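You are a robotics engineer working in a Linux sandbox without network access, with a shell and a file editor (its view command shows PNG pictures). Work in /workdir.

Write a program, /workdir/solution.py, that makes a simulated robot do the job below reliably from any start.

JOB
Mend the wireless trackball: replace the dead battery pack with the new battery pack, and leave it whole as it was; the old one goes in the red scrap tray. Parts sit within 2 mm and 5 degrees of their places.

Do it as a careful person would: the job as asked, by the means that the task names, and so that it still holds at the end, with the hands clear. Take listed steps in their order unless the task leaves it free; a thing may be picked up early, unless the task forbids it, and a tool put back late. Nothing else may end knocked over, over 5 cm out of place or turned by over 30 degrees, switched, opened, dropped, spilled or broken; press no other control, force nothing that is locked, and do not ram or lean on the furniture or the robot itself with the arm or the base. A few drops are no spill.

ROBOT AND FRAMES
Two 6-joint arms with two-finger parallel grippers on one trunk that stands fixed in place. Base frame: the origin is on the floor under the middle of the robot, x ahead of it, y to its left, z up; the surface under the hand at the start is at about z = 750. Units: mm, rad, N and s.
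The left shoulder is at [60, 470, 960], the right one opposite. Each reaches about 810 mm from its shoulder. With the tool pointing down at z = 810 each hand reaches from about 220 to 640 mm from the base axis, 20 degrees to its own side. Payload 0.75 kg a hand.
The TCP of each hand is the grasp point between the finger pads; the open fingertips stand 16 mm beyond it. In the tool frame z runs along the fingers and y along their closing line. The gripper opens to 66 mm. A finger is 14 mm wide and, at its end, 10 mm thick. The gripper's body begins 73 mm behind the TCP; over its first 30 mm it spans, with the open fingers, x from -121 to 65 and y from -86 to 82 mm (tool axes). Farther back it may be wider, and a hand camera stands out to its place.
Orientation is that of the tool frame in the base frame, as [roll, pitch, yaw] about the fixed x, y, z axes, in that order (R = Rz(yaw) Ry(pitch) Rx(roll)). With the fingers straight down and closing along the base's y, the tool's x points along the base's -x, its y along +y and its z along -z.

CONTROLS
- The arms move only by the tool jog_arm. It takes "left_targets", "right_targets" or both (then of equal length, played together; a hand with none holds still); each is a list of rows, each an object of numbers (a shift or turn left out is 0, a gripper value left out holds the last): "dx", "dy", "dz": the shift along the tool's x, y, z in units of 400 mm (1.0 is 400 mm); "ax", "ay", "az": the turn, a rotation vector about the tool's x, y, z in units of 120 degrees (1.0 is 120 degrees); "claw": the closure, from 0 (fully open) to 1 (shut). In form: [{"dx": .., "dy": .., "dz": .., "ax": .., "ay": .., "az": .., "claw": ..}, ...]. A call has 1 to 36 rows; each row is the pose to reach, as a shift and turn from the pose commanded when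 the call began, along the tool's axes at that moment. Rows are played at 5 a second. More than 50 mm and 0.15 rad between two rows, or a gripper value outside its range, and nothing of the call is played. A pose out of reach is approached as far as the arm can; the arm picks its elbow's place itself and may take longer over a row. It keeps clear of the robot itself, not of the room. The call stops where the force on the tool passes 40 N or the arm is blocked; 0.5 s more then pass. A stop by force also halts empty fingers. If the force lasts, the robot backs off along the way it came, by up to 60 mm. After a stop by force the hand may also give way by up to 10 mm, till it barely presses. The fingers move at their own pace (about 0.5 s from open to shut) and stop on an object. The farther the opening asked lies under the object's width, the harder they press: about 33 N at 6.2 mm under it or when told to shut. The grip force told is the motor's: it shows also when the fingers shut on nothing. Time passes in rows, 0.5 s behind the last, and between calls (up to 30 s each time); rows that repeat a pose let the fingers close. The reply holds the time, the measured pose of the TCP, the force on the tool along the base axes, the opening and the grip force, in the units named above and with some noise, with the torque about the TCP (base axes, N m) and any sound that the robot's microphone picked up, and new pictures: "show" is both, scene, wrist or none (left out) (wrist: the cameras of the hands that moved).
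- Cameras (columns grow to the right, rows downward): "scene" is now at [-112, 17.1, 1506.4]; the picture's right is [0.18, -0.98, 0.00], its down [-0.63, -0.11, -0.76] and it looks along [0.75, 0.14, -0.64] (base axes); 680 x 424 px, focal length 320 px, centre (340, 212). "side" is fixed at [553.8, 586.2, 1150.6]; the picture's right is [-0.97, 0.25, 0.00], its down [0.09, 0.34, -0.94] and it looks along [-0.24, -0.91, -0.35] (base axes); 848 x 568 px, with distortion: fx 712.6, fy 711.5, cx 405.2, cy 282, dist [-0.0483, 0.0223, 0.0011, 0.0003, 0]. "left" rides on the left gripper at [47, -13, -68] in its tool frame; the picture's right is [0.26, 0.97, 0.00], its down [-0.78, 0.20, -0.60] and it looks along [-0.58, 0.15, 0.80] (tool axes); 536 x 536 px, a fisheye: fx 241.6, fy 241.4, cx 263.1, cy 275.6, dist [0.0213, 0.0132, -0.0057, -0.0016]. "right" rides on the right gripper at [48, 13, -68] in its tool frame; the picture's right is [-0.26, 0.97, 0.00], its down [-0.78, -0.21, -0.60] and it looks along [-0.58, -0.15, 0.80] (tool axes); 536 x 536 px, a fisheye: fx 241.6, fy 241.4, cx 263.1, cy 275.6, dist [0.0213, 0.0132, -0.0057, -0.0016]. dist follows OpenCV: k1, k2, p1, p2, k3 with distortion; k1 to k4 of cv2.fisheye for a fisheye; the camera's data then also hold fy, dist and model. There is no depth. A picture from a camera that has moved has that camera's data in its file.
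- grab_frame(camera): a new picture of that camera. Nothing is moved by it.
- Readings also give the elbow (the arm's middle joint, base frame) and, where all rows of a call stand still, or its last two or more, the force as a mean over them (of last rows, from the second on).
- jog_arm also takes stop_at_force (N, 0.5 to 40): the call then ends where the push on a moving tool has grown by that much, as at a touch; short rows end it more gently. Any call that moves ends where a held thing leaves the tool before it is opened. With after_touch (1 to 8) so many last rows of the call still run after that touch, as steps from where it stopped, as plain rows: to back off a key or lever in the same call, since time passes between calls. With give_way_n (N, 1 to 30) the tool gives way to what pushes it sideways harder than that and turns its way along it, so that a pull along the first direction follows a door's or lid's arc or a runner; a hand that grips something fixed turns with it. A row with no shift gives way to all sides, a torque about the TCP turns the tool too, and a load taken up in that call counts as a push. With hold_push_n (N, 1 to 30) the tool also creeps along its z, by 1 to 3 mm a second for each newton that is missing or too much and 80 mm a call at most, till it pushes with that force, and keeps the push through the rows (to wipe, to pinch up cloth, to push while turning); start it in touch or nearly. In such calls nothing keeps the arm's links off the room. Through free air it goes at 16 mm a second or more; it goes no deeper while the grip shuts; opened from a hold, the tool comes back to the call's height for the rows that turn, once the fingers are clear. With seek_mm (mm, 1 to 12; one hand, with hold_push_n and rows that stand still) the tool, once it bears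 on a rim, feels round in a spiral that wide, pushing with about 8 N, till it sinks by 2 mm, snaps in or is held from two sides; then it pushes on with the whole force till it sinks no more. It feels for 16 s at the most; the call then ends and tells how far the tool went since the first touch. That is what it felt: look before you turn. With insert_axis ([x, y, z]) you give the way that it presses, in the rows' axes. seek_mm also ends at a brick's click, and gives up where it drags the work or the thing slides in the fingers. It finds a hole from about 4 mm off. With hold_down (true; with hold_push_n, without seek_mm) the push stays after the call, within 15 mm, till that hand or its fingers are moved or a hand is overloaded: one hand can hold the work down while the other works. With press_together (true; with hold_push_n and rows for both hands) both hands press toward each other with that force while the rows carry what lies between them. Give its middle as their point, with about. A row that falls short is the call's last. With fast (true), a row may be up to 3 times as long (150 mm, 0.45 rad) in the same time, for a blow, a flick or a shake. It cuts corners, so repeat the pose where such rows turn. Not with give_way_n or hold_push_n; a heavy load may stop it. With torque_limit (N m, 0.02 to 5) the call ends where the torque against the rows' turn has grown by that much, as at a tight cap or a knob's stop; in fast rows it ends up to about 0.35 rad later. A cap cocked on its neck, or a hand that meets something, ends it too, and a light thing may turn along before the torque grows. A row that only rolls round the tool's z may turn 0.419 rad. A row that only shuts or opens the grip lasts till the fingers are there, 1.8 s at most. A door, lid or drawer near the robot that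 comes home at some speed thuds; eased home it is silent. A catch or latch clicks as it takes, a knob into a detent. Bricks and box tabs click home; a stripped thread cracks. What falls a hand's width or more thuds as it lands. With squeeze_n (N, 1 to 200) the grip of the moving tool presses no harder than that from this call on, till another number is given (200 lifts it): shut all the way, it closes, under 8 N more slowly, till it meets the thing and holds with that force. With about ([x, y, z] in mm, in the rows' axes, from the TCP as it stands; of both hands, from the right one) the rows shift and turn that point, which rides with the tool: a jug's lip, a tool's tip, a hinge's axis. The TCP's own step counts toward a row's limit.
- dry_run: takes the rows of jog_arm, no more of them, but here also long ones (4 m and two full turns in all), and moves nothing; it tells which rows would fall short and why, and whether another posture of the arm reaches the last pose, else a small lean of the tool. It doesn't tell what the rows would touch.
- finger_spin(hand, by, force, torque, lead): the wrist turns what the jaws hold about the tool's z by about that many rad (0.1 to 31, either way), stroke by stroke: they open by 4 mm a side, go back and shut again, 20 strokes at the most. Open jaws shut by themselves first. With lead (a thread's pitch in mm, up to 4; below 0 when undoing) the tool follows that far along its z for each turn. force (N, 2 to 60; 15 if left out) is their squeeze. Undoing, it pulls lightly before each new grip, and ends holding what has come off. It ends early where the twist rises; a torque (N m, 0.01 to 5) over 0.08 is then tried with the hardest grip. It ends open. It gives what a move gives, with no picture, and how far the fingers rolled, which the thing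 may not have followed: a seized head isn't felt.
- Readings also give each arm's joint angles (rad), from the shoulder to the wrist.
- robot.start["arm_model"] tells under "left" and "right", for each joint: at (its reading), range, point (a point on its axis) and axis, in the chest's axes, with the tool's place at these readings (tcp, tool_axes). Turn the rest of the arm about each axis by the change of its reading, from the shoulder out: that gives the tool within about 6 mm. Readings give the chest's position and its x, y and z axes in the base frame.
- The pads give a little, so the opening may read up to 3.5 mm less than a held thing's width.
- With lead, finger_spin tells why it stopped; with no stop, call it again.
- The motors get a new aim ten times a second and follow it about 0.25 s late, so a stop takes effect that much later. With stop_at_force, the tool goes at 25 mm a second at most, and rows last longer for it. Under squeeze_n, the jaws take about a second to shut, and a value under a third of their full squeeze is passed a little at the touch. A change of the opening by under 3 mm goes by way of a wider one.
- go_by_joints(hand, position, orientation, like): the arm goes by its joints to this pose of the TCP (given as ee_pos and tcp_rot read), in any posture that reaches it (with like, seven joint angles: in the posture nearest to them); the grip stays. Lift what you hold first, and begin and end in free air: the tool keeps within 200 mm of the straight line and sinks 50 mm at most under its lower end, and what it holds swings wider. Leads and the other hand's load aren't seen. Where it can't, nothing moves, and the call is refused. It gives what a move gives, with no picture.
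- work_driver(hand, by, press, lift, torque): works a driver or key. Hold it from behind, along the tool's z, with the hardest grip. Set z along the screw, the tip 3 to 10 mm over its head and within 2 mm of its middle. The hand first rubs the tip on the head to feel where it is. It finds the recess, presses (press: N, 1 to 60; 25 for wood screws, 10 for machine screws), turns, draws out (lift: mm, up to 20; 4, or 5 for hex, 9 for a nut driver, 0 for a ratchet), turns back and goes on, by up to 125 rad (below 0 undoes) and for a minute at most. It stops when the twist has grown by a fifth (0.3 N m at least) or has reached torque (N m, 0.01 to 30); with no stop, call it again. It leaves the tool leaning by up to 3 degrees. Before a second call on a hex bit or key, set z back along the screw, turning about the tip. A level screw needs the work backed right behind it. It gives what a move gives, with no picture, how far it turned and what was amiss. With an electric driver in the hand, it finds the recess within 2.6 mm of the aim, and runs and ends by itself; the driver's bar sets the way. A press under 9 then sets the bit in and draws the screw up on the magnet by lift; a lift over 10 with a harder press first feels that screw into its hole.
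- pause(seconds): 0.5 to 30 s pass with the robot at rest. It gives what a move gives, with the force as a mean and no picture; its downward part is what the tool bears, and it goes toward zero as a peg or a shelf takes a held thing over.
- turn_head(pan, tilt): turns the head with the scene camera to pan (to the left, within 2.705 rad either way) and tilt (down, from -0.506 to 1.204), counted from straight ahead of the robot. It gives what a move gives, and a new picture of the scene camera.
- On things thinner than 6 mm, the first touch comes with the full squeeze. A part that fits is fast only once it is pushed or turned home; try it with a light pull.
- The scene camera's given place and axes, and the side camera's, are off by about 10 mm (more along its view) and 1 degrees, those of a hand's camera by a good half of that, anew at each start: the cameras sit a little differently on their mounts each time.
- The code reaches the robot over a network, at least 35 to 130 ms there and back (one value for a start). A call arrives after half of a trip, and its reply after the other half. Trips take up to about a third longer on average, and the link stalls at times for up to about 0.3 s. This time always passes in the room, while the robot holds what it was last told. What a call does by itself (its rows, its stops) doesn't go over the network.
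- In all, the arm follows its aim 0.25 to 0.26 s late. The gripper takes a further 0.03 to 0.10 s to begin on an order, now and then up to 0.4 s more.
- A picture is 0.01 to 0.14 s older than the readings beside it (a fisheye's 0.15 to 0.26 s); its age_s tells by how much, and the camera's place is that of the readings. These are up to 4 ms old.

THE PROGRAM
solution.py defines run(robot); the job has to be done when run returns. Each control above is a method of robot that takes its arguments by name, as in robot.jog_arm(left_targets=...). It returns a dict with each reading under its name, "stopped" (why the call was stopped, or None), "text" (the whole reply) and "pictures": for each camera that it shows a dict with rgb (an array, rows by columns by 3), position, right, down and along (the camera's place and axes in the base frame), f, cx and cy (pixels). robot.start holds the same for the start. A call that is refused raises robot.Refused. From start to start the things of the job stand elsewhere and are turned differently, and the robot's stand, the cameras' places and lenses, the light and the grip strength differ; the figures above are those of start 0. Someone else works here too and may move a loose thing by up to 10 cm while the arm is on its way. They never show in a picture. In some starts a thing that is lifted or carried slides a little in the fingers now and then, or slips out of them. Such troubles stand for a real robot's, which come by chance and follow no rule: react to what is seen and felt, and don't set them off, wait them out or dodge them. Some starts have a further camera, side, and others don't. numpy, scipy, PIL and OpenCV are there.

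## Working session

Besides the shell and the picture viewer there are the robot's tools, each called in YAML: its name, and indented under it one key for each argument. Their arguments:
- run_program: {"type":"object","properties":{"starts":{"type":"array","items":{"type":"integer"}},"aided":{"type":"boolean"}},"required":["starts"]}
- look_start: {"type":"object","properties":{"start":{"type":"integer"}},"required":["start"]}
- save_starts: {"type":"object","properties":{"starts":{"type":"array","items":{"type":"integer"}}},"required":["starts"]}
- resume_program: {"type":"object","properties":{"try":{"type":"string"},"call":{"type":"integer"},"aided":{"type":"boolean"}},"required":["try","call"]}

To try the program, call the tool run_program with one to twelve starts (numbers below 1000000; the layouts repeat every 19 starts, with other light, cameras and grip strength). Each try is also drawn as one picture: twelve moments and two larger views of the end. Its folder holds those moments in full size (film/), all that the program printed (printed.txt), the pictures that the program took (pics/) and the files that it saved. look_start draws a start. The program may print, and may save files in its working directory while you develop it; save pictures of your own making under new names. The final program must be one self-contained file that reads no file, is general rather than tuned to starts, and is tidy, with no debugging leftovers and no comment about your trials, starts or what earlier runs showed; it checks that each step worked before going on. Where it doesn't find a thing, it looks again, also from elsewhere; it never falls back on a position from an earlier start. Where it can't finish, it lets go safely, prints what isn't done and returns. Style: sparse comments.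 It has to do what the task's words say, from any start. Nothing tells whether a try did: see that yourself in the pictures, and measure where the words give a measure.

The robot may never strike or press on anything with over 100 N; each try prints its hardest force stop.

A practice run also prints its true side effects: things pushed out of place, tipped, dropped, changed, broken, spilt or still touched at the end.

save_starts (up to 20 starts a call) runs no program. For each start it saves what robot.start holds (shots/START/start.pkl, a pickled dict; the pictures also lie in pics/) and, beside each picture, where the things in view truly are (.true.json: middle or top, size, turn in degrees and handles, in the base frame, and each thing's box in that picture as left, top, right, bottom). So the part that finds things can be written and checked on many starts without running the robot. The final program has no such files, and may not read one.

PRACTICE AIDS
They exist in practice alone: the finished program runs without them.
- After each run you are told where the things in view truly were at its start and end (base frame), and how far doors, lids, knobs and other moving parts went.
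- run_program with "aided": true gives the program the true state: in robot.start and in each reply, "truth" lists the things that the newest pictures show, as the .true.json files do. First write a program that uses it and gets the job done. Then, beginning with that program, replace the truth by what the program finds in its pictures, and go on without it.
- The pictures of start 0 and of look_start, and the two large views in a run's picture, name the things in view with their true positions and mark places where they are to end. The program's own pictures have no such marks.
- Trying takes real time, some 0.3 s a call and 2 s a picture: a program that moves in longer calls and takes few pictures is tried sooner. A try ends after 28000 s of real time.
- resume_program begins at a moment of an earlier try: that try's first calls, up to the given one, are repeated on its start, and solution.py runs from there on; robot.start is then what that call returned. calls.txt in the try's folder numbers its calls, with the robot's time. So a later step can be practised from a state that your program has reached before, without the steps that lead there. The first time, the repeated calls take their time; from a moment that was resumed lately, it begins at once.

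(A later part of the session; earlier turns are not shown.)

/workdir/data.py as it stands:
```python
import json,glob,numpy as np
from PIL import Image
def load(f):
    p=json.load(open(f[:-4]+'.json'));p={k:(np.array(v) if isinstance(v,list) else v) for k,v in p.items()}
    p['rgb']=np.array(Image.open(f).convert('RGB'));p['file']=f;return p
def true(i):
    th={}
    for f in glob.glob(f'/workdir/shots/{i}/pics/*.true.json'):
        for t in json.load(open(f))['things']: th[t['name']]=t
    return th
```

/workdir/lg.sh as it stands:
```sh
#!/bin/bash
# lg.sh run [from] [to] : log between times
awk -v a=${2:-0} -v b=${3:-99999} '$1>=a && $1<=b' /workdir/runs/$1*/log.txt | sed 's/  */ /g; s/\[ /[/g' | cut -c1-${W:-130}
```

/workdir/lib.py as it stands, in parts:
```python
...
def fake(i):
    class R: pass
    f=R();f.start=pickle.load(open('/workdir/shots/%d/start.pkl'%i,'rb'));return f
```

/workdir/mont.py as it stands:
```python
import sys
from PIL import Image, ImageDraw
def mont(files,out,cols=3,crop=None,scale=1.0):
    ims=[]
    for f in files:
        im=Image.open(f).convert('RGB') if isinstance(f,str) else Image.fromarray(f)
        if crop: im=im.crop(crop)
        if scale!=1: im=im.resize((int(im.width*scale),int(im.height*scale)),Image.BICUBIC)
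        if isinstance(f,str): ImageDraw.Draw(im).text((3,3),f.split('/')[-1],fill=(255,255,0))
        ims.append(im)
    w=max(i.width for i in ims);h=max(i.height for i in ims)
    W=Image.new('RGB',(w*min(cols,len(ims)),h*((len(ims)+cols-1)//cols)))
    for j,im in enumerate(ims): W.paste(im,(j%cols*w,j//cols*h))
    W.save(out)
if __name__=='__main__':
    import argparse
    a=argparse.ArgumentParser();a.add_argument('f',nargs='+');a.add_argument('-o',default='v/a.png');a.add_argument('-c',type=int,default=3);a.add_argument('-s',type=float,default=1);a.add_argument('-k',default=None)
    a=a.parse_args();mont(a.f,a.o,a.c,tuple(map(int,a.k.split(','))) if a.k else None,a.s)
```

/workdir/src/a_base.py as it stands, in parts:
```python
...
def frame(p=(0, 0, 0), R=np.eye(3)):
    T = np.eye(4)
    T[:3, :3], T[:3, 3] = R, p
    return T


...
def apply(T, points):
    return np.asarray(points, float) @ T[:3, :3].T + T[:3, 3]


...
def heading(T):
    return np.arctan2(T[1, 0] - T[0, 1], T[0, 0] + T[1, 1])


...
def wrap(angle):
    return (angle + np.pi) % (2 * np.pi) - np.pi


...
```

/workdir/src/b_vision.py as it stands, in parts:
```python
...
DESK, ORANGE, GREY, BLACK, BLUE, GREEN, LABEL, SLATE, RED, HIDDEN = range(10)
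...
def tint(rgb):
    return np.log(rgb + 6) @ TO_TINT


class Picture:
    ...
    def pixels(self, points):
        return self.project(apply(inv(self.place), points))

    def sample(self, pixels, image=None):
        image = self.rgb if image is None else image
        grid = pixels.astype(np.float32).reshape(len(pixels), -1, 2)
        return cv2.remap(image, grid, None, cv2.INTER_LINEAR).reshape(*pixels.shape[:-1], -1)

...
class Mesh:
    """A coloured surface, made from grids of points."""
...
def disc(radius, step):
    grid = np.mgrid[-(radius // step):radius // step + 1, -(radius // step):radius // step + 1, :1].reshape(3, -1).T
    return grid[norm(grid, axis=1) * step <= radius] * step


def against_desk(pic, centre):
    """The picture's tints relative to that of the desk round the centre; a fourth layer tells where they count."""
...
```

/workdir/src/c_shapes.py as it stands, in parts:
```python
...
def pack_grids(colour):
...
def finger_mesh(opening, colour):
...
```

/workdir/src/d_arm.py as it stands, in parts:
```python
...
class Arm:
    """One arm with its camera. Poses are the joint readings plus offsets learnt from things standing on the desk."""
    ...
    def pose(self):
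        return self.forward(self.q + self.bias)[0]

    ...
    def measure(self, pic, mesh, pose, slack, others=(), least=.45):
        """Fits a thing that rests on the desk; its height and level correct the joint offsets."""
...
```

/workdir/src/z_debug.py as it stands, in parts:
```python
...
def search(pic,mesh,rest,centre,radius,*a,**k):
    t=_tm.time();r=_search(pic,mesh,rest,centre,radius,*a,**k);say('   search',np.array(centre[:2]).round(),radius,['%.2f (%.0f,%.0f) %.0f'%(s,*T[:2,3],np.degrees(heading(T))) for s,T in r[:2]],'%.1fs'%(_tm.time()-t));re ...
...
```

```bash
cd /workdir && python3 mont.py runs/026_start0/fit0{69,70,71,72,77,78,79}.jpg runs/026_start10/fit0{74,76,78,80,82}.jpg -c 4 -s 1; W=120 ./lg.sh 026_start11 320 345
```

```text
 321.6 move l [309.7 30. 1002.2] err [-2.5 -1.1 2.2] [-0.1 0.1 0.1] Fz -3.0 op 55.9 
 321.6 search [330 0] 220 ['0.13 (161,38) 87', '0.10 (230,-131) 10'] 0.7s
 324.2 move l [396.5 93.7 996.7] err [-0.8 1.1 -3.3] [-0. 0. 0.] Fz -1.0 op 55.9 
 324.2 search [480 0] 220 ['0.20 (607,177) 100', '0.10 (607,-158) 33'] 0.5s
 326.8 move l [250.9 0.7 1000.6] err [1.7 0.2 0.6] [0.2 0.1 0. ] Fz -4.0 op 55.9 
 326.8 search [330 -200] 220 ['0.13 (153,-96) -26', '0.12 (180,-50) 28'] 0.5s
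 328.9 move l [332. 43. 997.] err [3.1 1.8 -3. ] [-0. 0. 0.2] Fz -2.0 op 55.9 
 328.9 search [480 -200] 220 ['0.17 (622,-165) 21', '0.12 (611,-15) -172'] 0.5s
 331.7 move l [309.3 215.5 1000.5] err [-3. -2.2 0.5] [-0.1 -0. -0.4] Fz 1.0 op 55.9 
 331.7 search [330 200] 220 ['0.13 (230,304) 31', '0.11 (219,350) 180'] 0.6s
 334.3 move l [459. 212.2 999.9] err [-0. -1.3 -0.1] [-0.2 -0.5 0.1] Fz -2.0 op 55.9 
 334.3 search [480 200] 220 ['0.65 (426,58) 180', '0.32 (457,27) 95'] 0.5s
 334.3 measure l [424.9 57.9] -176.8 q 0.95 #75 bias [0 11 -15 -50 -6 -7]
 340.7 move l [426. 78.4 824.1] err [2.2 -3. 1.9] [-0.5 -0.1 -0.1] Fz 1.0 op 55.9 
 340.7 measure l None q 0.00 #76 bias [0 11 -15 -50 -6 -7]
 340.7 search [425. 58.] 45 ['0.02 (413,69) -141', '0.01 (417,73) -165'] 0.4s
 340.7 ** TROUBLE the trackball is not where it was
 340.7 == recover
 340.7 == install cover
 342.4 move l [424.3 77.8 836.6] err [0.1 1.4 0.6] [0.3 0. 0. ] Fz -4.0 op 55.9 
 342.4 feel [-0.2 8.3 -6.1] [-179.6 5.7 -89.9] q 0.98 #77
 342.4 measure l None q 0.00 #78 bias [0 11 -15 -50 -6 -7]
 342.4 search [425. 58.] 130 ['0.01 (425,73) 57', '-0.07 (513,16) -62'] 0.5s
 342.4 == locate trackball left
 344.7 move l [425.4 75.7 879.1] err [1.1 -2.1 -0.9] [-0.1 0.1 -0.4] Fz -4.0 op 55.9 
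```

View /workdir/v/a.png

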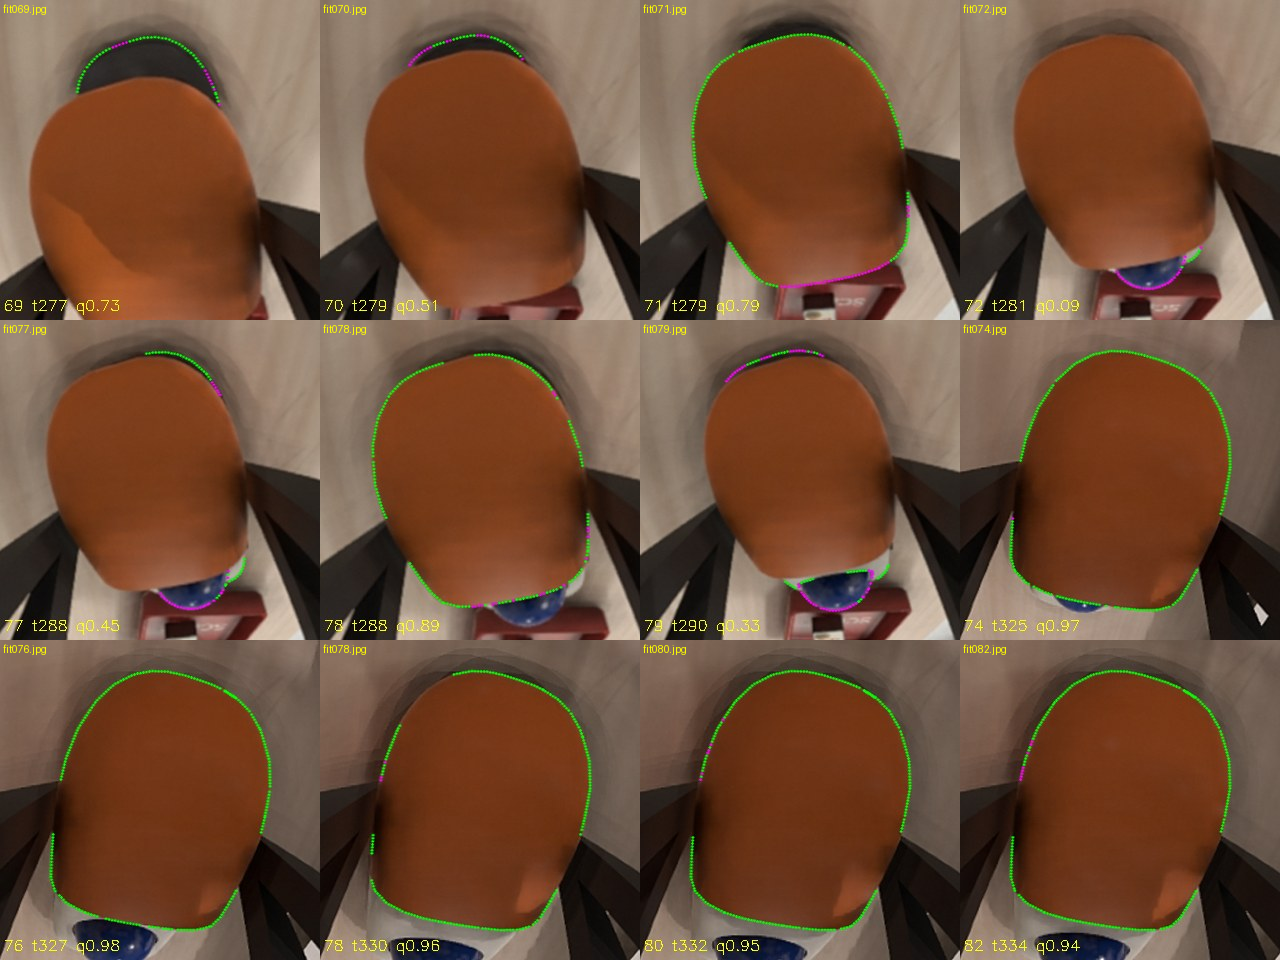

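```bash
cd /workdir && W=120 ./lg.sh 026_start5 140 190; ls runs/026_start5 | grep -v fit; cat runs/026_start5/printed.txt | tail -20
```

```text
 141.8 move l [259.6 401.6 999.3] err [-0.4 1.6 -0.7] [0.3 0.4 -0.1] Fz 1.0 op 66.0 
 144.8 move r [373.1 -72.4 998.7] err [1.5 -1. -1.3] [-0.3 -0. 0.1] Fz -2.0 op 66.1 
 144.8 search [396. -41.] 140 ['0.74 (403,-29) 0', '0.42 (399,32) -172'] 0.7s
 144.8 measure r [397.6 -27.4] 2.1 q 0.89 #26 bias [0 -1 -1 60 12 -27]
 151.0 move r [399.1 -56.2 881.6] err [0.4 0.6 0.8] [0.5 -0.2 -0.1] Fz 3.0 op 66.1 
 151.0 measure r [399.3 -27.4] 1.9 q 0.90 #27 bias [0 -2 -2 60 7 -30]
 153.1 move r [402. -56.9 827.8] err [1.6 -0.2 2. ] [0. -0.1 0.3] Fz 3.0 op 32.2 
 153.1 measure r [399.3 -27.2] 1.5 q 0.88 #28 bias [0 -2 -1 59 7 -30]
 155.6 move r [400.4 -56.7 795. ] err [0.3 -0.2 0.2] [-0. -0. -0.] Fz 3.0 op 32.2 
 155.6 measure r [399.7 -27. ] 1.6 q 0.86 #29 bias [0 -3 0 58 6 -30]
 157.8 move r [400.2 -56.1 781.5] err [-0.3 0.2 0.7] [-0.1 -0.2 -0.2] Fz 5.0 op 32.2 push 0
 159.3 !! [('heard', 'pop')] None [400.4 -55.8 781.7] 22.9
 159.3 grip r (0, 25) 22.9 [400.4 -55.8 781.7]
 163.4 move l [396.3 38.1 855.9] err [1.8 0.1 -0. ] [-0.2 0.2 0.7] Fz 2.0 op 36.2 
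 163.4 measure l [401.9 -37.1] 1.7 q 0.97 #30 bias [0 -3 5 30 24 -11]
 165.7 move l [398.5 -8.2 822.4] err [-2.5 -1.9 -0.5] [-0.3 0. -0.6] Fz 3.0 op 36.2 
 165.7 measure l [401. -37.5] 0.8 q 0.88 #31 bias [0 -2 3 29 24 -20]
 167.8 move l [400.9 -19.9 808.6] err [0.2 -1.1 0.6] [0. 0.1 0. ] Fz 3.0 op 36.2 
 170.2 move l [399.8 -18.9 798.8] err [-0.9 -0.1 -2.1] [-0.1 0.2 0. ] Fz 13.0 op 35.9 push 14
 172.8 move r [400.6 -56.3 803.5] err [0.2 -0.5 -2.2] [-0.1 -0.2 0.3] Fz -5.0 op 22.9 push 0
 175.0 move l [399.1 9.6 859.3] err [-1.2 -1.6 -1.6] [0.2 0.1 -0.3] Fz -4.0 op 35.8 
 176.4 move l [401.2 7.4 883.6] err [2.2 -2.2 3.6] [-0.3 -0.4 -0.2] Fz -4.0 op 35.8 
 180.4 move l [257.7 397.4 997.8] err [-2.3 -2.6 -2.2] [-0.5 0.1 -0.4] Fz 1.0 op 66.4 
 182.9 move r [402. -54.8 787.1] err [1.6 1. 5.5] [0.6 -0.5 -0.2] Fz 9.0 op 22.9 push 0
 182.9 ** TROUBLE the dead pack did not come off
 182.9 == recover
 184.4 grip r (32,) 32.1 [401.7 -55.2 784. ]
 186.8 move r [402.5 -54.7 877.1] err [0.8 0.4 -2.9] [-0. -0.2 0.1] Fz -4.0 op 32.1 
 186.8 == scrap_dead_pack
 186.8 == pull dead pack
 186.8 == locate trackball left
cal.pkl
calls.txt
chart024.png
chart060.png
film
film.png
log.txt
pics
printed.txt
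solution.py
While scrapping the dead pack: the dead pack did not come off
While scrapping the dead pack: the dead pack did not come off
Not done: scrapping the dead pack, fitting the new pack, closing the cover, putting the trackball back
```

```bash
cd /workdir && W=120 ./lg.sh 026_start18 215 275
```

```text
 216.7 grip r (33.2,) 32.8 [464.7 -210.7 780.3]
 218.2 move r [464.5 -210.5 824.5] err [-0.2 0.2 -0.5] [0.1 0.1 0.1] Fz -5.0 op 32.8 
 222.9 move r [454. -213. 880.3] err [1.5 -1.1 0.3] [0.2 -0.2 -0.1] Fz -4.0 op 66.2 
 222.9 measure r [469.8 -202.1] 16.8 q 0.92 #44 bias [0 -4 3 -60 -12 -22]
 222.9 in tray True
 222.9 == install new pack
 222.9 == locate new pack
 222.9 search [380. 0.] 330 ['0.69 (572,-35) -54', '0.43 (585,-32) 31'] 4.5s
 229.4 move r [445.2 -145.2 998.1] err [-0.5 -2.7 -1.9] [-0.2 0.4 0. ] Fz -4.0 op 66.2 
 229.4 search [572. -35.] 80 ['0.66 (550,-45) -59', '0.31 (567,-32) 36'] 0.3s
 229.4 measure r [549.4 -44.6] -55.8 q 0.75 #45 bias [0 -4 3 -60 -13 -22]
 229.4 == pick new pack right
 232.2 move r [541.3 -44.8 873.9] err [-4.4 2.3 2.5] [-0.3 -0.1 0.1] Fz -0.0 op 66.2 
 232.2 measure r [545.2 -47.3] -54.9 q 0.87 #46 bias [0 1 3 -62 -7 -32]
 234.7 move r [539.2 -50.9 809.1] err [-2.3 -1.1 -7.2] [-0.6 0.7 0. ] Fz 3.0 op 37.1 
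 234.7 measure r [545.9 -47.6] -54.5 q 0.93 #47 bias [0 3 2 -64 -12 -36]
 236.3 move r [542.4 -49. 785.2] err [0. 1.2 -0.2] [0. -0.1 0. ] Fz 3.0 op 37.1 
 236.3 measure r [546.2 -47.1] -55.3 q 0.89 #48 bias [0 5 1 -65 -17 -33]
 238.3 move r [540.5 -51.6 767. ] err [-2.1 -2. -4.4] [-0.3 0.6 0.2] Fz 3.0 op 37.1 push 0
 239.8 grip r (0, 25) 23.4 [540.7 -51.6 767.2]
 242.0 move r [543. -51. 826.2] err [2.3 0.6 5. ] [0.2 -0.4 -0.1] Fz -5.0 op 23.4 
 242.0 feel [-0.1 -0.6 -7.3] [179.9 25. -89.8] q 0.86 #49
 244.9 move r [398.3 -43.2 830.7] err [1.7 0.3 1.4] [0.1 0. -0.5] Fz -2.0 op 23.4 
 244.9 feel [-0.2 -0.2 -7.9] [179.3 23.8 -89.9] q 0.79 #50
 244.9 measure r [399.1 -12.5] -0.4 q 0.56 #51 bias [0 6 1 -63 -15 -30]
 246.6 move r [398.9 -40. 815.1] err [0. 0.7 1.8] [0.2 -0.2 0.2] Fz 1.0 op 23.4 
 246.6 measure r [398. -11.7] -0.5 q 0.48 #52 bias [0 4 2 -58 -14 -28]
 246.6 feel [-0.2 -0.5 -7.7] [179.3 23.6 -89.5] q 0.79 #53
 249.1 move r [397. -42.4 789.8] err [-0.8 -2.1 -1.7] [-0.1 -0. -0.2] Fz 3.0 op 23.4 
 249.1 measure r [398.9 -9. ] -0.8 q 0.75 #54 bias [0 5 1 -58 -15 -31]
 249.1 feel [-0.1 -0.7 -7.1] [179.4 24.7 -89.8] q 0.93 #55
 251.0 move r [398.2 -38.8 780.8] err [-0.3 -0.8 -0.2] [-0.4 0. 0.3] Fz 3.0 op 23.4 
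 251.0 measure r [398.7 -8.9] -0.8 q 0.62 #56 bias [0 5 1 -58 -15 -31]
 251.0 feel [-0.1 -0.8 -7.1] [179.8 24.5 -89.7] q 0.94 #57
 253.8 move r [399.9 -36.1 780.3] err [1.6 1.9 6.3] [0.8 -0.3 -0.4] Fz 21.0 op 23.4 push 12
 254.8 measure r [399.8 -7.2] -0.9 q 0.92 #58 bias [0 4 2 -61 -15 -30]
 254.8 feel [0. -0.5 -7.2] [-180. 24.6 -89.7] q 0.92 #59
 256.4 move r [402.5 -34.2 793.5] err [3.1 1.8 1.6] [0. -0.3 0.1] Fz -5.0 op 23.4 
 256.4 measure r [399.3 -7.7] -0.7 q 0.90 #60 bias [0 4 2 -61 -13 -29]
 256.4 feel [0.1 -0.5 -7.4] [-180. 24.3 -89.5] q 0.92 #61
 258.5 move r [399.4 -35.8 780.6] err [0.4 0.5 -0.2] [0.1 -0. -0.3] Fz 7.0 op 23.4 
 258.5 measure r [399.5 -7.3] -0.9 q 0.94 #62 bias [0 3 3 -62 -14 -29]
 258.5 feel [0. 0.6 -7.8] [-179.8 25. -89.6] q 0.85 #63
 261.4 move r [400.9 -31.6 780.5] err [1.8 3.4 7.3] [1.1 -0.2 -0.2] Fz 19.0 op 23.4 push 12
 262.4 measure r [401. -2.5] -0.9 q 0.93 #64 bias [0 3 3 -62 -14 -30]
 262.4 feel [0.1 0.8 -7.9] [-179.8 25.2 -89.7] q 0.83 #65
 264.0 move r [403.8 -27.3 796.3] err [3.3 2.8 5.2] [0.8 -0.4 0.1] Fz -5.0 op 23.4 
 264.0 measure r [400.7 -2.7] -0.9 q 0.87 #66 bias [0 3 4 -62 -13 -30]
 264.0 feel [0.2 -0.3 -7.5] [-179.6 24.6 -89.2] q 0.90 #67
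 266.5 move r [399.6 -30.8 780.7] err [-0.7 0.5 0.1] [0.3 0.1 0.3] Fz 7.0 op 23.4 
 266.5 measure r [400.9 -2.5] -0.9 q 0.93 #68 bias [0 3 4 -63 -14 -30]
 266.5 feel [0.1 0.3 -7.6] [-179.6 25.1 -89.5] q 0.94 #69
 269.4 move r [400.9 -27. 780.5] err [0.4 3.6 7. ] [1.1 -0.2 0.2] Fz 21.0 op 23.4 push 12
 270.3 measure r [402.3 1.7] -1.0 q 0.92 #70 bias [0 3 5 -63 -14 -31]
 270.3 feel [0.2 0.2 -7.6] [-179.4 25. -89.5] q 0.95 #71
 270.3 ** TROUBLE the new pack does not go into its seat
 270.3 == recover
 270.3 == install new pack
 272.2 move r [402.9 -25.7 832.5] err [1.1 0.7 3.5] [0.2 -0.5 0. ] Fz -5.0 op 23.4 
 272.2 feel [-0.1 -0.5 -7.7] [179.9 23.7 -89.7] q 0.83 #72
 272.2 measure r [401.7 0.5] -0.8 q 0.78 #73 bias [0 3 7 -64 -14 -33]
 274.0 move r [399.9 -28.7 810.6] err [-1.4 -0.6 -2.9] [-0.2 0.1 0.3] Fz 1.0 op 23.4 
 274.0 measure r [401.6 1.2] -1.0 q 0.84 #74 bias [0 1 9 -62 -16 -36]
 274.0 feel [-0. 1.2 -8.2] [179.6 25.2 -89.7] q 0.83 #75
```

```bash
cd /workdir && W=120 ./lg.sh 026_start11 222 256; echo; W=120 ./lg.sh 026_start5 212 245; echo; W=100 ./lg.sh 026_start1 0 215 | grep -v "move\|measure\|search"; python3 mont.py runs/026_start1/chart*.png -c 4 -s 1.5
```

```text
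 229.0 move l [269.2 233.2 1002.4] err [-1.4 0.1 2.4] [-0.6 -0.3 -0.5] Fz 1.0 op 65.8 
 229.0 search [287. 214.] 80 ['0.36 (311,219) -126', '0.19 (324,232) 18'] 0.5s
 229.0 measure l [310.6 219.5] -126.9 q 0.66 #42 bias [0 12 -20 -36 -4 -15]
 229.0 == pick new pack left
 231.6 move l [315.6 219.4 872.5] err [2.9 1.4 2. ] [-0.1 -0. -0.5] Fz 3.0 op 65.8 
 231.6 measure l [311.4 221.8] -127.2 q 0.75 #43 bias [0 14 -17 -37 -4 -14]
 233.5 move l [315. 220. 814.] err [1.5 -0.2 -1.5] [0.2 -0.1 0.1] Fz 3.0 op 37.0 
 233.5 measure l [310.3 224.2] -127.5 q 0.53 #44 bias [0 16 -17 -37 3 -17]
 235.4 move l [312.7 222.1 784. ] err [0.3 -0.5 -0.5] [0. -0.2 -0.1] Fz 3.0 op 37.0 
 235.4 measure l [311.8 223.9] -127.3 q 0.49 #45 bias [0 13 -15 -39 -3 -14]
 237.3 move l [315.9 219.4 778.7] err [2. -2.9 8.2] [-0.7 -0.7 -0.1] Fz 21.0 op 37.1 push 0
 238.8 grip l (0, 25) 0.1 [317.9 219.1 779.5]
 238.8 ** TROUBLE the fingers did not shut on the new pack
 238.8 == recover
 240.4 grip l (32,) 31.7 [317.1 219.2 779.6]
 242.9 move l [315. 221.3 877.2] err [-2. 2. -2.8] [0.3 0.3 -0. ] Fz -4.0 op 31.7 
 242.9 == install new pack
 242.9 == locate new pack
 244.7 move l [292. 243. 999.5] err [-2. 1.7 -0.5] [0.1 0.1 0.1] Fz -4.0 op 65.8 
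 244.7 search [312. 224.] 140 ['0.48 (312,225) -36', '0.24 (326,221) 162'] 0.9s
 244.7 measure l [312.6 226.2] -39.3 q 0.83 #46 bias [0 12 -14 -39 -5 -14]
 244.7 == pick new pack left
 249.7 move l [313.4 227.8 871.2] err [0.1 0.7 0.3] [-0. 0. 0.1] Fz 3.0 op 65.8 
 249.7 measure l [315.3 229.8] -38.2 q 0.87 #47 bias [0 12 -13 -46 -6 -12]
 251.6 move l [314.8 228.1 815.1] err [-1.2 -2.6 -0.8] [0.1 0.1 0. ] Fz 3.0 op 36.9 
 251.6 measure l [316.4 231.4] -38.2 q 0.93 #48 bias [0 13 -13 -58 -3 -10]
 253.5 move l [317. 232.6 786.5] err [-0.1 0.3 1.6] [0.1 -0.2 -0.3] Fz 3.0 op 36.9 
 253.5 measure l [316.2 232.8] -39.0 q 0.94 #49 bias [0 12 -13 -69 2 -10]
 255.4 move l [317.1 234.4 770.5] err [0.1 0.7 -0.4] [0.1 -0. -0.2] Fz 3.0 op 36.9 push 0

 213.6 move r [399. -54.9 794.4] err [0.2 -1. -0.4] [-0.1 -0.2 -0.2] Fz 3.0 op 32.9 
 213.6 measure r [398.8 -24.2] 3.0 q 0.79 #37 bias [0 -5 4 55 2 -28]
 215.7 move r [398.7 -54.2 781.5] err [-1.6 -0.7 0.6] [-0.2 0.1 0.3] Fz 6.0 op 33.1 push 0
 217.3 grip r (0, 25) 23.5 [399.1 -54.2 781.6]
 221.3 move l [395. 40.6 854.9] err [1.1 -0.5 -1. ] [0.1 -0.2 -0.3] Fz 2.0 op 35.8 
 221.3 measure l [399.6 -33.2] 2.0 q 0.96 #38 bias [0 -2 3 28 24 -15]
 223.5 move l [397.2 -1.2 822.8] err [-1.3 1.2 -0.1] [0.1 -0. -0.2] Fz 2.0 op 35.8 
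 223.5 measure l [398.7 -33.4] 1.8 q 0.92 #39 bias [0 -2 2 29 24 -17]
 225.6 move l [397.6 -14.8 808.3] err [-0.5 -0.2 0.4] [0.1 -0.1 0. ] Fz 3.0 op 35.8 
 228.0 move l [402.4 -14.3 797.9] err [4.3 0.3 -3. ] [-0.8 1.1 1. ] Fz 16.0 op 36.0 push 19
 230.6 move r [398.6 -55.3 803.3] err [-0.6 -1.1 -2.3] [-0.2 0.2 0. ] Fz -5.0 op 23.5 push 0
 232.8 move l [400.4 18. 859.7] err [3.3 2.7 -1.2] [0.1 -0.2 0. ] Fz -4.0 op 36.1 
 234.2 move l [401.4 17. 881.5] err [1. -1. 1.5] [-0.3 -0.4 -0.2] Fz -4.0 op 36.1 
 238.3 move l [258.9 398.7 999.9] err [-1.1 -1.3 -0.1] [-0.2 0. 0.1] Fz 1.0 op 66.1 
 240.7 move r [398.8 -53.6 781.4] err [-0.3 0.6 -0.2] [0.1 0.1 0.3] Fz 4.0 op 23.5 push 0
 240.7 ** TROUBLE the dead pack did not come off
 240.7 == leave
 243.1 move r [397.5 -55.4 876.8] err [-1.3 -1.8 -3.2] [-0.1 -0.1 -0.1] Fz -4.0 op 23.5 

 0.0 == begin
 7.9 == locate scrap tray
 12.2 == take_off_cover
 12.2 == pull cover
 12.2 == set_up
 12.2 == survey 
 12.2 == locate trackball 
 28.9 station right [430.2 10.8 750. ] [0. 0. 0.] False
 28.9 == slide left
 41.1 grip l (0, 12) 56.4 [460.8 47. 768.7]
 48.5 grip l (66,) 65.6 [433.4 11.4 769.7]
 50.2 == survey right
 50.2 == locate trackball right
 67.5 station right [393. 58.8 750. ] [0. 0. 0.] False
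 67.5 == slide right
 67.5 == locate trackball left
 88.9 grip l (0, 12) 56.0 [433.6 19.7 769.6]
 95.3 grip l (66,) 65.9 [398.2 81.5 768.4]
 97.1 == survey right
 97.1 == locate trackball right
 114.4 ** TROUBLE there is no room to work on the trackball
 114.4 == recover
 114.4 == take_off_cover
 114.4 == pull cover
 114.4 == set_up
 114.4 == survey right
 114.4 == locate trackball right
 126.3 station left [380.2 142.9 750. ] [0. 0. 180.] False
 126.3 == slide right
 126.3 == locate trackball left
 147.9 grip l (0, 12) 56.2 [397.7 80.8 767.9]
 159.6 grip l (66,) 65.9 [382.3 139.8 767.4]
 161.3 == survey left
 161.3 == locate trackball left
 175.7 station right [396.3 -7. 750. ] [0. 0. 0.] False
 175.7 == slide left
 190.4 grip l (0, 12) 56.6 [381.9 151. 772.4]
 203.7 grip l (66,) 65.8 [402.9 7.3 772.5]
 205.5 == survey right
 205.5 == locate trackball right
 0.0 == begin
 7.6 == locate scrap tray
 11.8 == take_off_cover
 11.8 == pull cover
 11.8 == set_up
 11.8 == survey 
 11.8 == locate trackball 
 25.4 station right [315.8 -16.5 750. ] [0. 0. 0.] False
 25.4 == slide right
 39.0 grip r (0, 12) 56.0 [344.1 -63. 770.5]
 48.0 grip r (66,) 65.9 [320.5 -12.8 770.3]
 49.8 == survey right
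 49.8 == locate trackball right
 62.7 station right [321. -17.2 750. ] [0. 0. 0.9] True
 62.7 == locate trackball left
 72.6 == locate trackball right
 94.1 grip r (0, 25) 56.1 [322.2 -46.7 781.7]
 105.1 !! [('heard', 'pop')] None [323.8 -12.5 798.7] 36.0
 116.6 feel [0. 9. -6.] [179.5 -9.5 90.4] q 0.85 #21
 116.6 free place [412.6 21.7 762. ] [0. 0. 1.8]
 116.6 == put right 
 119.7 feel [-0. 9.1 -6. ] [179.4 -9.6 90.5] q 0.94 #22
 126.2 grip r (66.4,) 66.0 [417.5 30.8 782.7]
 127.8 == scrap_dead_pack
 127.8 == pull dead pack
 127.8 == locate trackball left
 139.7 == locate trackball right
 164.8 grip r (0, 25) 23.1 [323. -52.5 781.3]
 175.9 !! [('heard', 'pop')] None [323.1 -10.2 797.9] 36.0
 187.5 feel [0.1 -0. 0.4] [180. -8.3 89.9] q 0.86 #34
 190.3 feel [0.1 0.1 0.5] [179.8 -8.6 90.1] q 0.88 #35
 192.9 feel [0. 0.2 0.6] [179.7 -8.8 89.9] q 0.92 #39
 197.8 grip r (33.2,) 33.3 [289.4 -179.1 778.3]
 204.0 in tray True
 204.0 == install new pack
 204.0 == locate new pack
 0.0 == begin
 7.5 == locate scrap tray
 11.9 == take_off_cover
 11.9 == pull cover
 11.9 == set_up
 11.9 == survey 
 11.9 == locate trackball 
 29.1 station left [395.4 43.3 750. ] [0. 0. 180.] False
 29.1 == slide right
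 29.1 == locate trackball left
 49.2 grip l (0, 12) 55.9 [340.4 -17. 769.7]
 59.4 grip l (66,) 66.2 [388.5 53.1 770.7]
 61.2 == survey left
 61.2 == locate trackball left
 74.7 station left [387.7 57. 750. ] [0. 0. -175.5] True
 74.7 == locate trackball right
 85.1 == locate trackball left
 106.3 grip l (0, 25) 55.9 [389.9 85.9 781.9]
 117.0 !! [('heard', 'pop')] None [392.3 31.2 798.5] 35.6
 129.1 feel [-0.2 8.6 -4.8] [-179.9 -10.8 90.5] q 0.87 #22
 129.1 free place [378.4 182.2 762. ] [0. 0. -176.1]
 129.1 == put left 
 132.1 feel [-0.3 8.7 -5.2] [-179.9 -10.1 90.3] q 0.85 #23
 138.3 grip l (66.4,) 66.3 [379. 179.3 771.4]
 140.1 == scrap_dead_pack
 140.1 == pull dead pack
 140.1 == locate trackball right
 151.7 == locate trackball left
 172.3 grip l (0, 25) 22.9 [389.7 93.4 782.1]
 183.3 !! [('heard', 'pop')] None [394.7 33.4 798.3] 36.4
 195.5 feel [-0. -2. -0.1] [180. -9.8 89.9] q 0.69 #34
 198.3 feel [-0.1 -1.8 1.1] [-179.7 -10.1 90.1] q 0.87 #35
 198.3 == locate scrap tray left
 210.5 feel [-0.1 -1.8 1.2] [-179.4 -10.1 90. ] q 0.87 #40
 0.0 == begin
 7.9 == locate scrap tray
 12.5 == take_off_cover
 12.5 == pull cover
 12.5 == set_up
 12.5 == survey 
 12.5 == locate trackball 
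 29.7 station right [377.2 -10.8 750. ] [0. 0. 0.] False
 29.7 == slide left
 44.4 grip l (0, 12) 56.0 [447.4 103.8 770.7]
 51.8 grip l (66,) 65.8 [384. 7.2 769.9]
 53.5 == survey right
 53.5 == locate trackball right
 71.4 station right [395.1 -9.7 750. ] [0. 0. -2.2] True
 71.4 == locate trackball left
 81.3 == locate trackball right
 102.6 grip r (0, 25) 56.0 [397.6 -37.6 781.7]
 113.6 !! [('heard', 'pop')] None [390.4 15.5 798.2] 36.2
 125.2 feel [-0. 9.4 -5.9] [-180. -9.4 90.2] q 0.89 #21
 125.2 free place [383.4 -120.1 762. ] [0. 0. -1.3]
 125.2 == put right 
 128.0 feel [-0.1 9.4 -6. ] [179.9 -9.4 90.6] q 0.85 #22
 134.0 grip r (66.4,) 65.9 [382.6 -117.2 770.6]
 135.8 == scrap_dead_pack
 135.8 == pull dead pack
 135.8 == locate trackball left
 151.8 == locate trackball right
 173.4 grip r (0, 25) 22.9 [396.4 -44.9 781.3]
 184.3 !! [('heard', 'pop')] None [381.7 11.6 799.2] 35.4
 196.3 feel [-0. -1.7 1.3] [-179.2 -7.7 90.5] q 0.86 #36
 199.5 feel [0.2 -1.7 2.5] [-179.5 -5.3 90.3] q 0.85 #37
 199.5 == locate scrap tray right
 211.7 feel [0.3 -1.8 2.7] [-179.6 -4.6 90.3] q 0.84 #43
```

View /workdir/v/a.png

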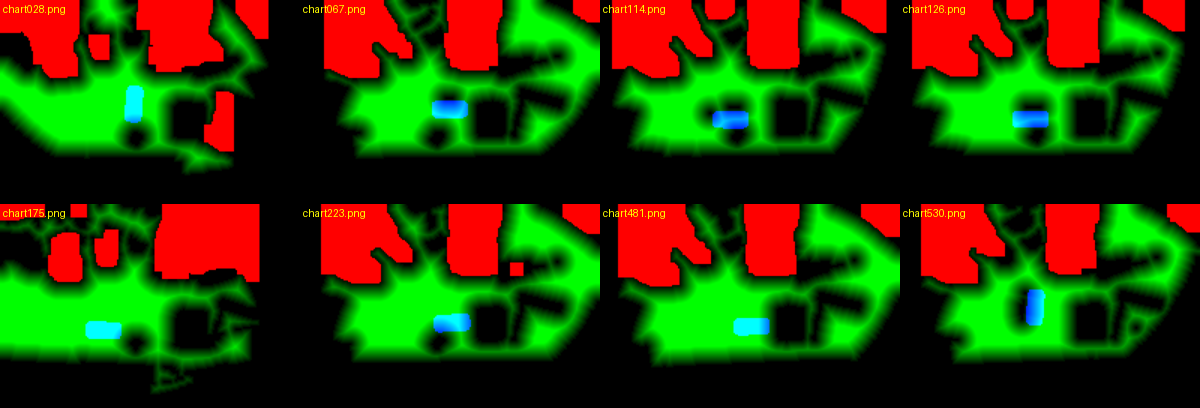

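```bash
cd /workdir && sed -i 's#/workdir/runs/$1\*/log.txt#/workdir/runs/$1/log.txt#' lg.sh && python3 mont.py runs/026_start11/fit0{42,43,44,45,46,47,48,49}.jpg -c 4 -s 1; grep -n "229\.\|244\.7" runs/026_start11/calls.txt | head -5; ls runs/026_start11/pics | head -5; cat lib.py t_search.py
```

```text
129:129 229.0 s jog_arm
130:130 229.1 s grab_frame
141:141 244.7 s jog_arm
142:142 244.7 s grab_frame
000_left.json
000_left.png
000_right.json
000_right.png
000_scene.json
import pickle,glob,sys,time,json
exec(''.join(open(f).read() for f in sorted(glob.glob('/workdir/src/[a-y]_*.py'))))
np.set_printoptions(precision=2,suppress=True,linewidth=200)
def fake(i):
    class R: pass
    f=R();f.start=pickle.load(open('/workdir/shots/%d/start.pkl'%i,'rb'));return f
from lib import *
from data import true
WHOLE=Mesh(*body_grids(),*placed(cover_grids(),COVER_SEAT));NEW=Mesh(*pack_grids(GREEN));TRAY=Mesh(*tray_grids())
for i in range(0,19):
  f=fake(i);t=true(i)
  for h in('left','right'):
    A=Arm(f,h);pic=Picture(f.start['pictures'][h]);pic.place=A.pose@inv(A.mount);pic.fingers=[(finger_mesh(66,HIDDEN),A.mount)];o='%2d %s'%(i,h[0]);t0=time.time()
    for n,m,r in(('wireless trackball',WHOLE,np.eye(4)),('new battery pack',NEW,frame((0,0,7))),('scrap tray',TRAY,np.eye(4))):
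        F=search(pic,m,r,np.array([400,0.]),260,2);T=F[0][1]
        o+=' | %.2f %5.2f %-11s %4.0f'%(F[0][0],F[1][0],(T[:2,3]-t[n]['centre'][:2]).round().astype(int),np.degrees(wrap(heading(T)-np.radians(t[n]['yaw']))))
    print(o,'%.1fs'%(time.time()-t0))
```

View /workdir/v/a.png

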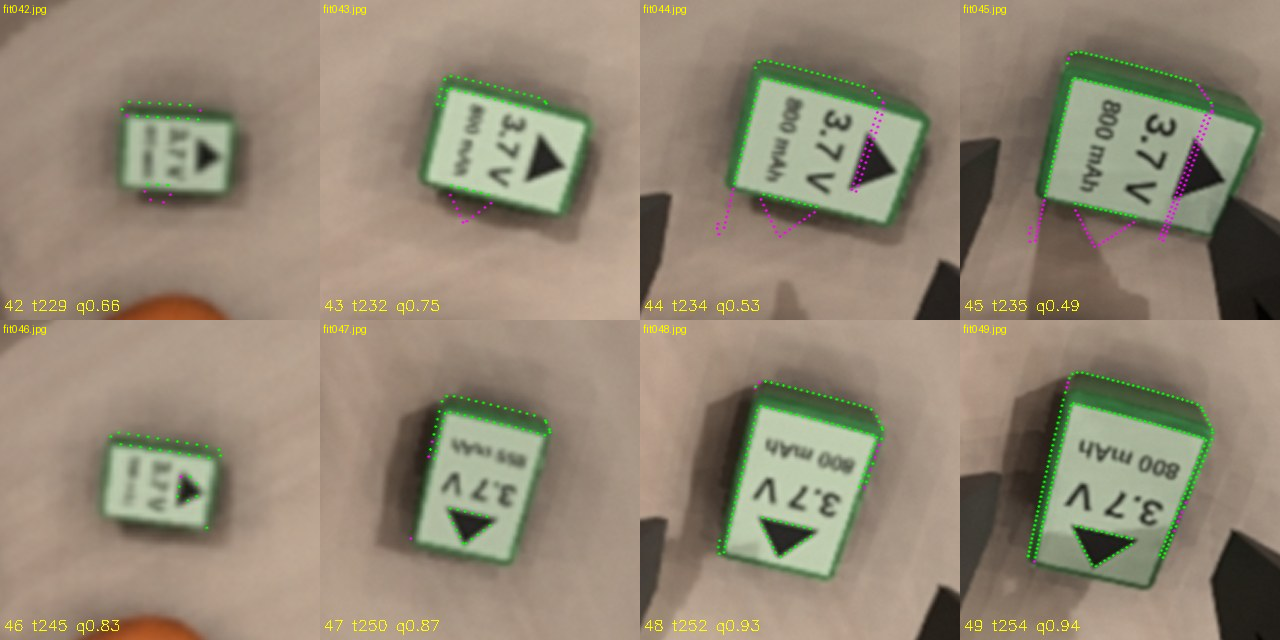

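```bash
cd /workdir && cat > t_tint.py <<'E'
from lib import *
from data import true
NEW=Mesh(*pack_grids(GREEN))
for i in range(0,19):
  f=fake(i);t=true(i)['new battery pack'];o='%2d'%i
  for h in('left','right'):
    A=Arm(f,h);pic=Picture(f.start['pictures'][h]);pic.place=A.pose@inv(A.mount);pic.fingers=[(finger_mesh(66,HIDDEN),A.mount)]
    c=np.array(t['centre'],float);F=search(pic,NEW,frame((0,0,7)),c,50,2);s,T=F[0]
    if s<.25: continue
    T2=A.measure(pic,NEW,T,8,least=.5)
    if T2 is None: o+=' | %s %.2f nofit'%(h[0],s);continue
    ti=against_desk(pic,c);P=disc(6,1)*[1,1.3,1]+[0,-2,7]
    v=pic.sample(pic.pixels(apply(T2,P)),ti)[:,:3]
    o+=' | %s %.2f %.2f dyaw %4.0f label %s mean %s'%(h[0],s,F[1][0],np.degrees(wrap(heading(T2)-np.radians(t['yaw']))),np.percentile(v,60,axis=0),v.mean(0)[0].round(2))
  print(o)
E
python3 t_tint.py
```

```text
 0 | l 0.72 0.42 dyaw    1 label [-0.08 -0.12  0.11] mean -0.09 | r 0.56 0.25 dyaw    1 label [-0.11 -0.11  0.11] mean -0.14
 1 | l 0.54 0.29 dyaw    8 label [ 0.   -0.14  0.1 ] mean -0.03 | r 0.66 0.26 dyaw    1 label [-0.   -0.15  0.1 ] mean -0.03
 2 | l 0.52 0.25 dyaw  -85 label [ 0.08 -0.14  0.11] mean 0.04 | r 0.62 0.28 dyaw   -3 label [ 0.02 -0.15  0.1 ] mean -0.0
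 3 | l 0.59 0.25 dyaw    5 label [-0.   -0.14  0.1 ] mean -0.02 | r 0.67 0.37 dyaw    0 label [-0.03 -0.13  0.09] mean -0.05
 4 | l 0.54 0.21 dyaw   -3 label [ 0.   -0.15  0.1 ] mean -0.03 | r 0.72 0.47 dyaw    5 label [-0.01 -0.14  0.11] mean -0.04
 5
 6 | l 0.47 0.19 dyaw    3 label [ 0.04 -0.14  0.1 ] mean 0.02 | r 0.72 0.34 dyaw    2 label [ 0.03 -0.14  0.11] mean 0.0
 7 | l 0.57 0.28 dyaw   -4 label [ 0.01 -0.14  0.1 ] mean -0.01 | r 0.73 0.41 dyaw   -3 label [ 0.09 -0.16  0.11] mean 0.08
 8 | l 0.67 0.42 dyaw    4 label [-0.04 -0.14  0.1 ] mean -0.05 | r 0.77 0.39 dyaw   -1 label [-0.01 -0.14  0.11] mean -0.03
 9 | l 0.45 0.19 dyaw    9 label [ 0.04 -0.14  0.11] mean 0.01 | r 0.68 0.50 dyaw    7 label [ 0.02 -0.15  0.1 ] mean 0.0
10 | l 0.50 0.19 dyaw   -5 label [-0.02 -0.15  0.12] mean -0.09 | r 0.69 0.41 dyaw  177 label [-0.03 -0.16  0.11] mean -0.14
11 | l 0.39 0.17 dyaw    2 label [ 0.06 -0.15  0.1 ] mean 0.02
12 | l 0.74 0.34 dyaw    0 label [ 0.   -0.15  0.1 ] mean -0.04 | r 0.53 0.39 dyaw  -86 label [ 0.   -0.15  0.11] mean -0.24
13 | l 0.32 nofit | r 0.59 0.26 dyaw    1 label [ 0.16 -0.17  0.11] mean 0.14
14 | l 0.65 0.29 dyaw   -5 label [-0.01 -0.14  0.1 ] mean -0.03 | r 0.69 0.38 dyaw    0 label [-0.02 -0.14  0.1 ] mean -0.04
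15 | l 0.51 0.21 dyaw    4 label [ 0.04 -0.15  0.1 ] mean -0.01 | r 0.58 nofit
16 | l 0.59 0.29 dyaw   -3 label [ 0.03 -0.16  0.11] mean 0.01 | r 0.36 0.27 dyaw  -88 label [ 0.06 -0.16  0.11] mean 0.04
17 | l 0.66 0.28 dyaw   -5 label [-0.28 -0.12  0.11] mean -0.31 | r 0.62 0.23 dyaw    1 label [-0.19 -0.11  0.11] mean -0.23
18 | l 0.76 0.51 dyaw  175 label [-0.27 -0.11  0.12] mean -0.31
```

```bash
cd /workdir && W=120 ./lg.sh 026_start10 155 206 | grep "#\|=="; ls runs/026_start10/pics | sed -n '20,80p' | grep png | tr '\n' ' '; python3 mont.py runs/026_start10/fit0{29,30,33,34,35,39,40}.jpg runs/026_start18/fit0{30,31,35,36,44}.jpg -c 4 -s 1
```

```text
 156.9 measure r [321.9 -23.9] 1.7 q 0.94 #28 bias [0 4 -8 42 16 -29]
 159.0 measure r [322.3 -23.7] 1.9 q 0.92 #29 bias [0 0 -5 39 14 -31]
 161.1 measure r [322.1 -23.6] 1.7 q 0.82 #30 bias [0 0 -5 39 15 -31]
 168.9 measure l [324.3 -29.9] 3.4 q 0.97 #31 bias [0 -1 10 26 11 -13]
 171.2 measure l [324.2 -28.3] 3.6 q 0.89 #32 bias [0 -4 12 25 6 -11]
 187.5 measure r [322.6 -24.8] 1.7 q 0.90 #33 bias [0 1 -3 40 12 -31]
 187.5 feel [0.1 -0. 0.4] [180. -8.3 89.9] q 0.86 #34
 190.3 feel [0.1 0.1 0.5] [179.8 -8.6 90.1] q 0.88 #35
 190.3 measure r None q 0.37 #36 bias [0 1 -3 40 12 -31]
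 190.3 measure r [287.8 -174.5] 90.8 q 0.92 #37 bias [0 -1 -10 56 5 -59]
 192.9 measure r [286.2 -176.8] 89.9 q 0.96 #38 bias [0 5 -14 47 15 -45]
 192.9 feel [0. 0.2 0.6] [179.7 -8.8 89.9] q 0.92 #39
 204.0 measure r [284.6 -177.9] 90.1 q 0.91 #40 bias [0 5 -8 52 12 -46]
 204.0 == install new pack
 204.0 == locate new pack
016_right.png 018_right.png 021_right.png 023_right.png 026_right.png 028_right.png 038_right.png 042_right.png 044_right.png 047_right.png 049_right.png 051_right.png 055_left.png 058_left.png 062_right.png 065_right.png 067_right.png 069_right.png 075_left.png 077_left.png 087_right.png 090_right.png 097_right.png 102_left.png 104_left.png 108_right.png 109_scene.png 111_right.png 114_right.png 116_right.png 118_right.png 
```

View /workdir/v/a.png

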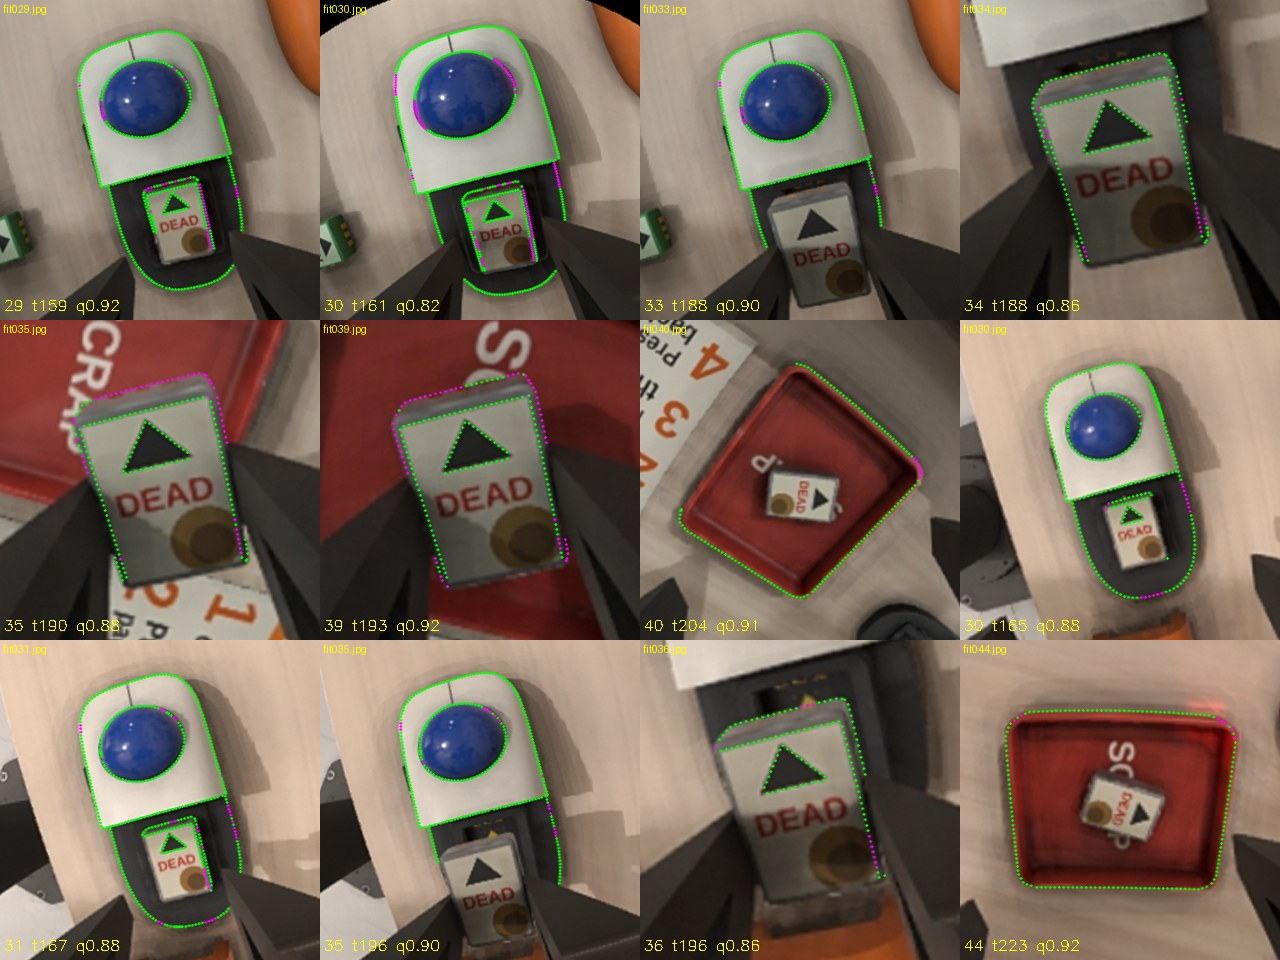

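```bash
cd /workdir && python3 - <<'E'
from lib import *
from PIL import Image
for f,pts in (('026_start10/fit040.jpg',dict(desk=(270,40),label=(172,160),label2=(165,190))),('026_start18/fit044.jpg',dict(desk=(160,20),label=(160,148),label2=(178,186))),('026_start10/fit029.jpg',dict(desk=(40,120),label=(158,208),label2=(168,252),grey=(120,160),deck=(190,275))),('026_start10/fit033.jpg',dict(desk=(40,120),label=(145,222),side=(170,195))),('026_start18/fit035.jpg',dict(desk=(250,60),label=(135,232),side=(160,203)))):
    im=np.array(Image.open('runs/'+f)).astype(np.float32);t={k:tint(im[y-2:y+3,x-2:x+3].mean((0,1))) for k,(x,y) in pts.items()}
    print(f,{k:(v-t['desk']).round(2).tolist() for k,v in t.items() if k!='desk'})
E
df -h /workdir | tail -1; du -sh runs
```

```text
026_start10/fit040.jpg {'label': [0.6499999761581421, -0.10000000149011612, 0.019999999552965164], 'label2': [0.5699999928474426, 0.0, -0.019999999552965164]}
026_start18/fit044.jpg {'label': [0.05999999865889549, -0.10000000149011612, 0.029999999329447746], 'label2': [0.019999999552965164, -0.09000000357627869, 0.05000000074505806]}
026_start10/fit029.jpg {'label': [-0.09000000357627869, -0.009999999776482582, 0.019999999552965164], 'label2': [-0.1899999976158142, 0.009999999776482582, 0.03999999910593033], 'grey': [0.18000000715255737, -0.12999999523162842, 0.019999999552965164], 'deck': [-1.5, -0.14000000059604645, -0.12999999523162842]}
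026_start10/fit033.jpg {'label': [-0.1599999964237213, -0.03999999910593033, 0.03999999910593033], 'side': [-0.6200000047683716, -0.019999999552965164, -0.019999999552965164]}
026_start18/fit035.jpg {'label': [-0.0, -0.09000000357627869, 0.019999999552965164], 'side': [-0.3799999952316284, -0.05000000074505806, 0.0]}
/dev/vda        252G  2.6G   79G   4% /
447M	runs
```

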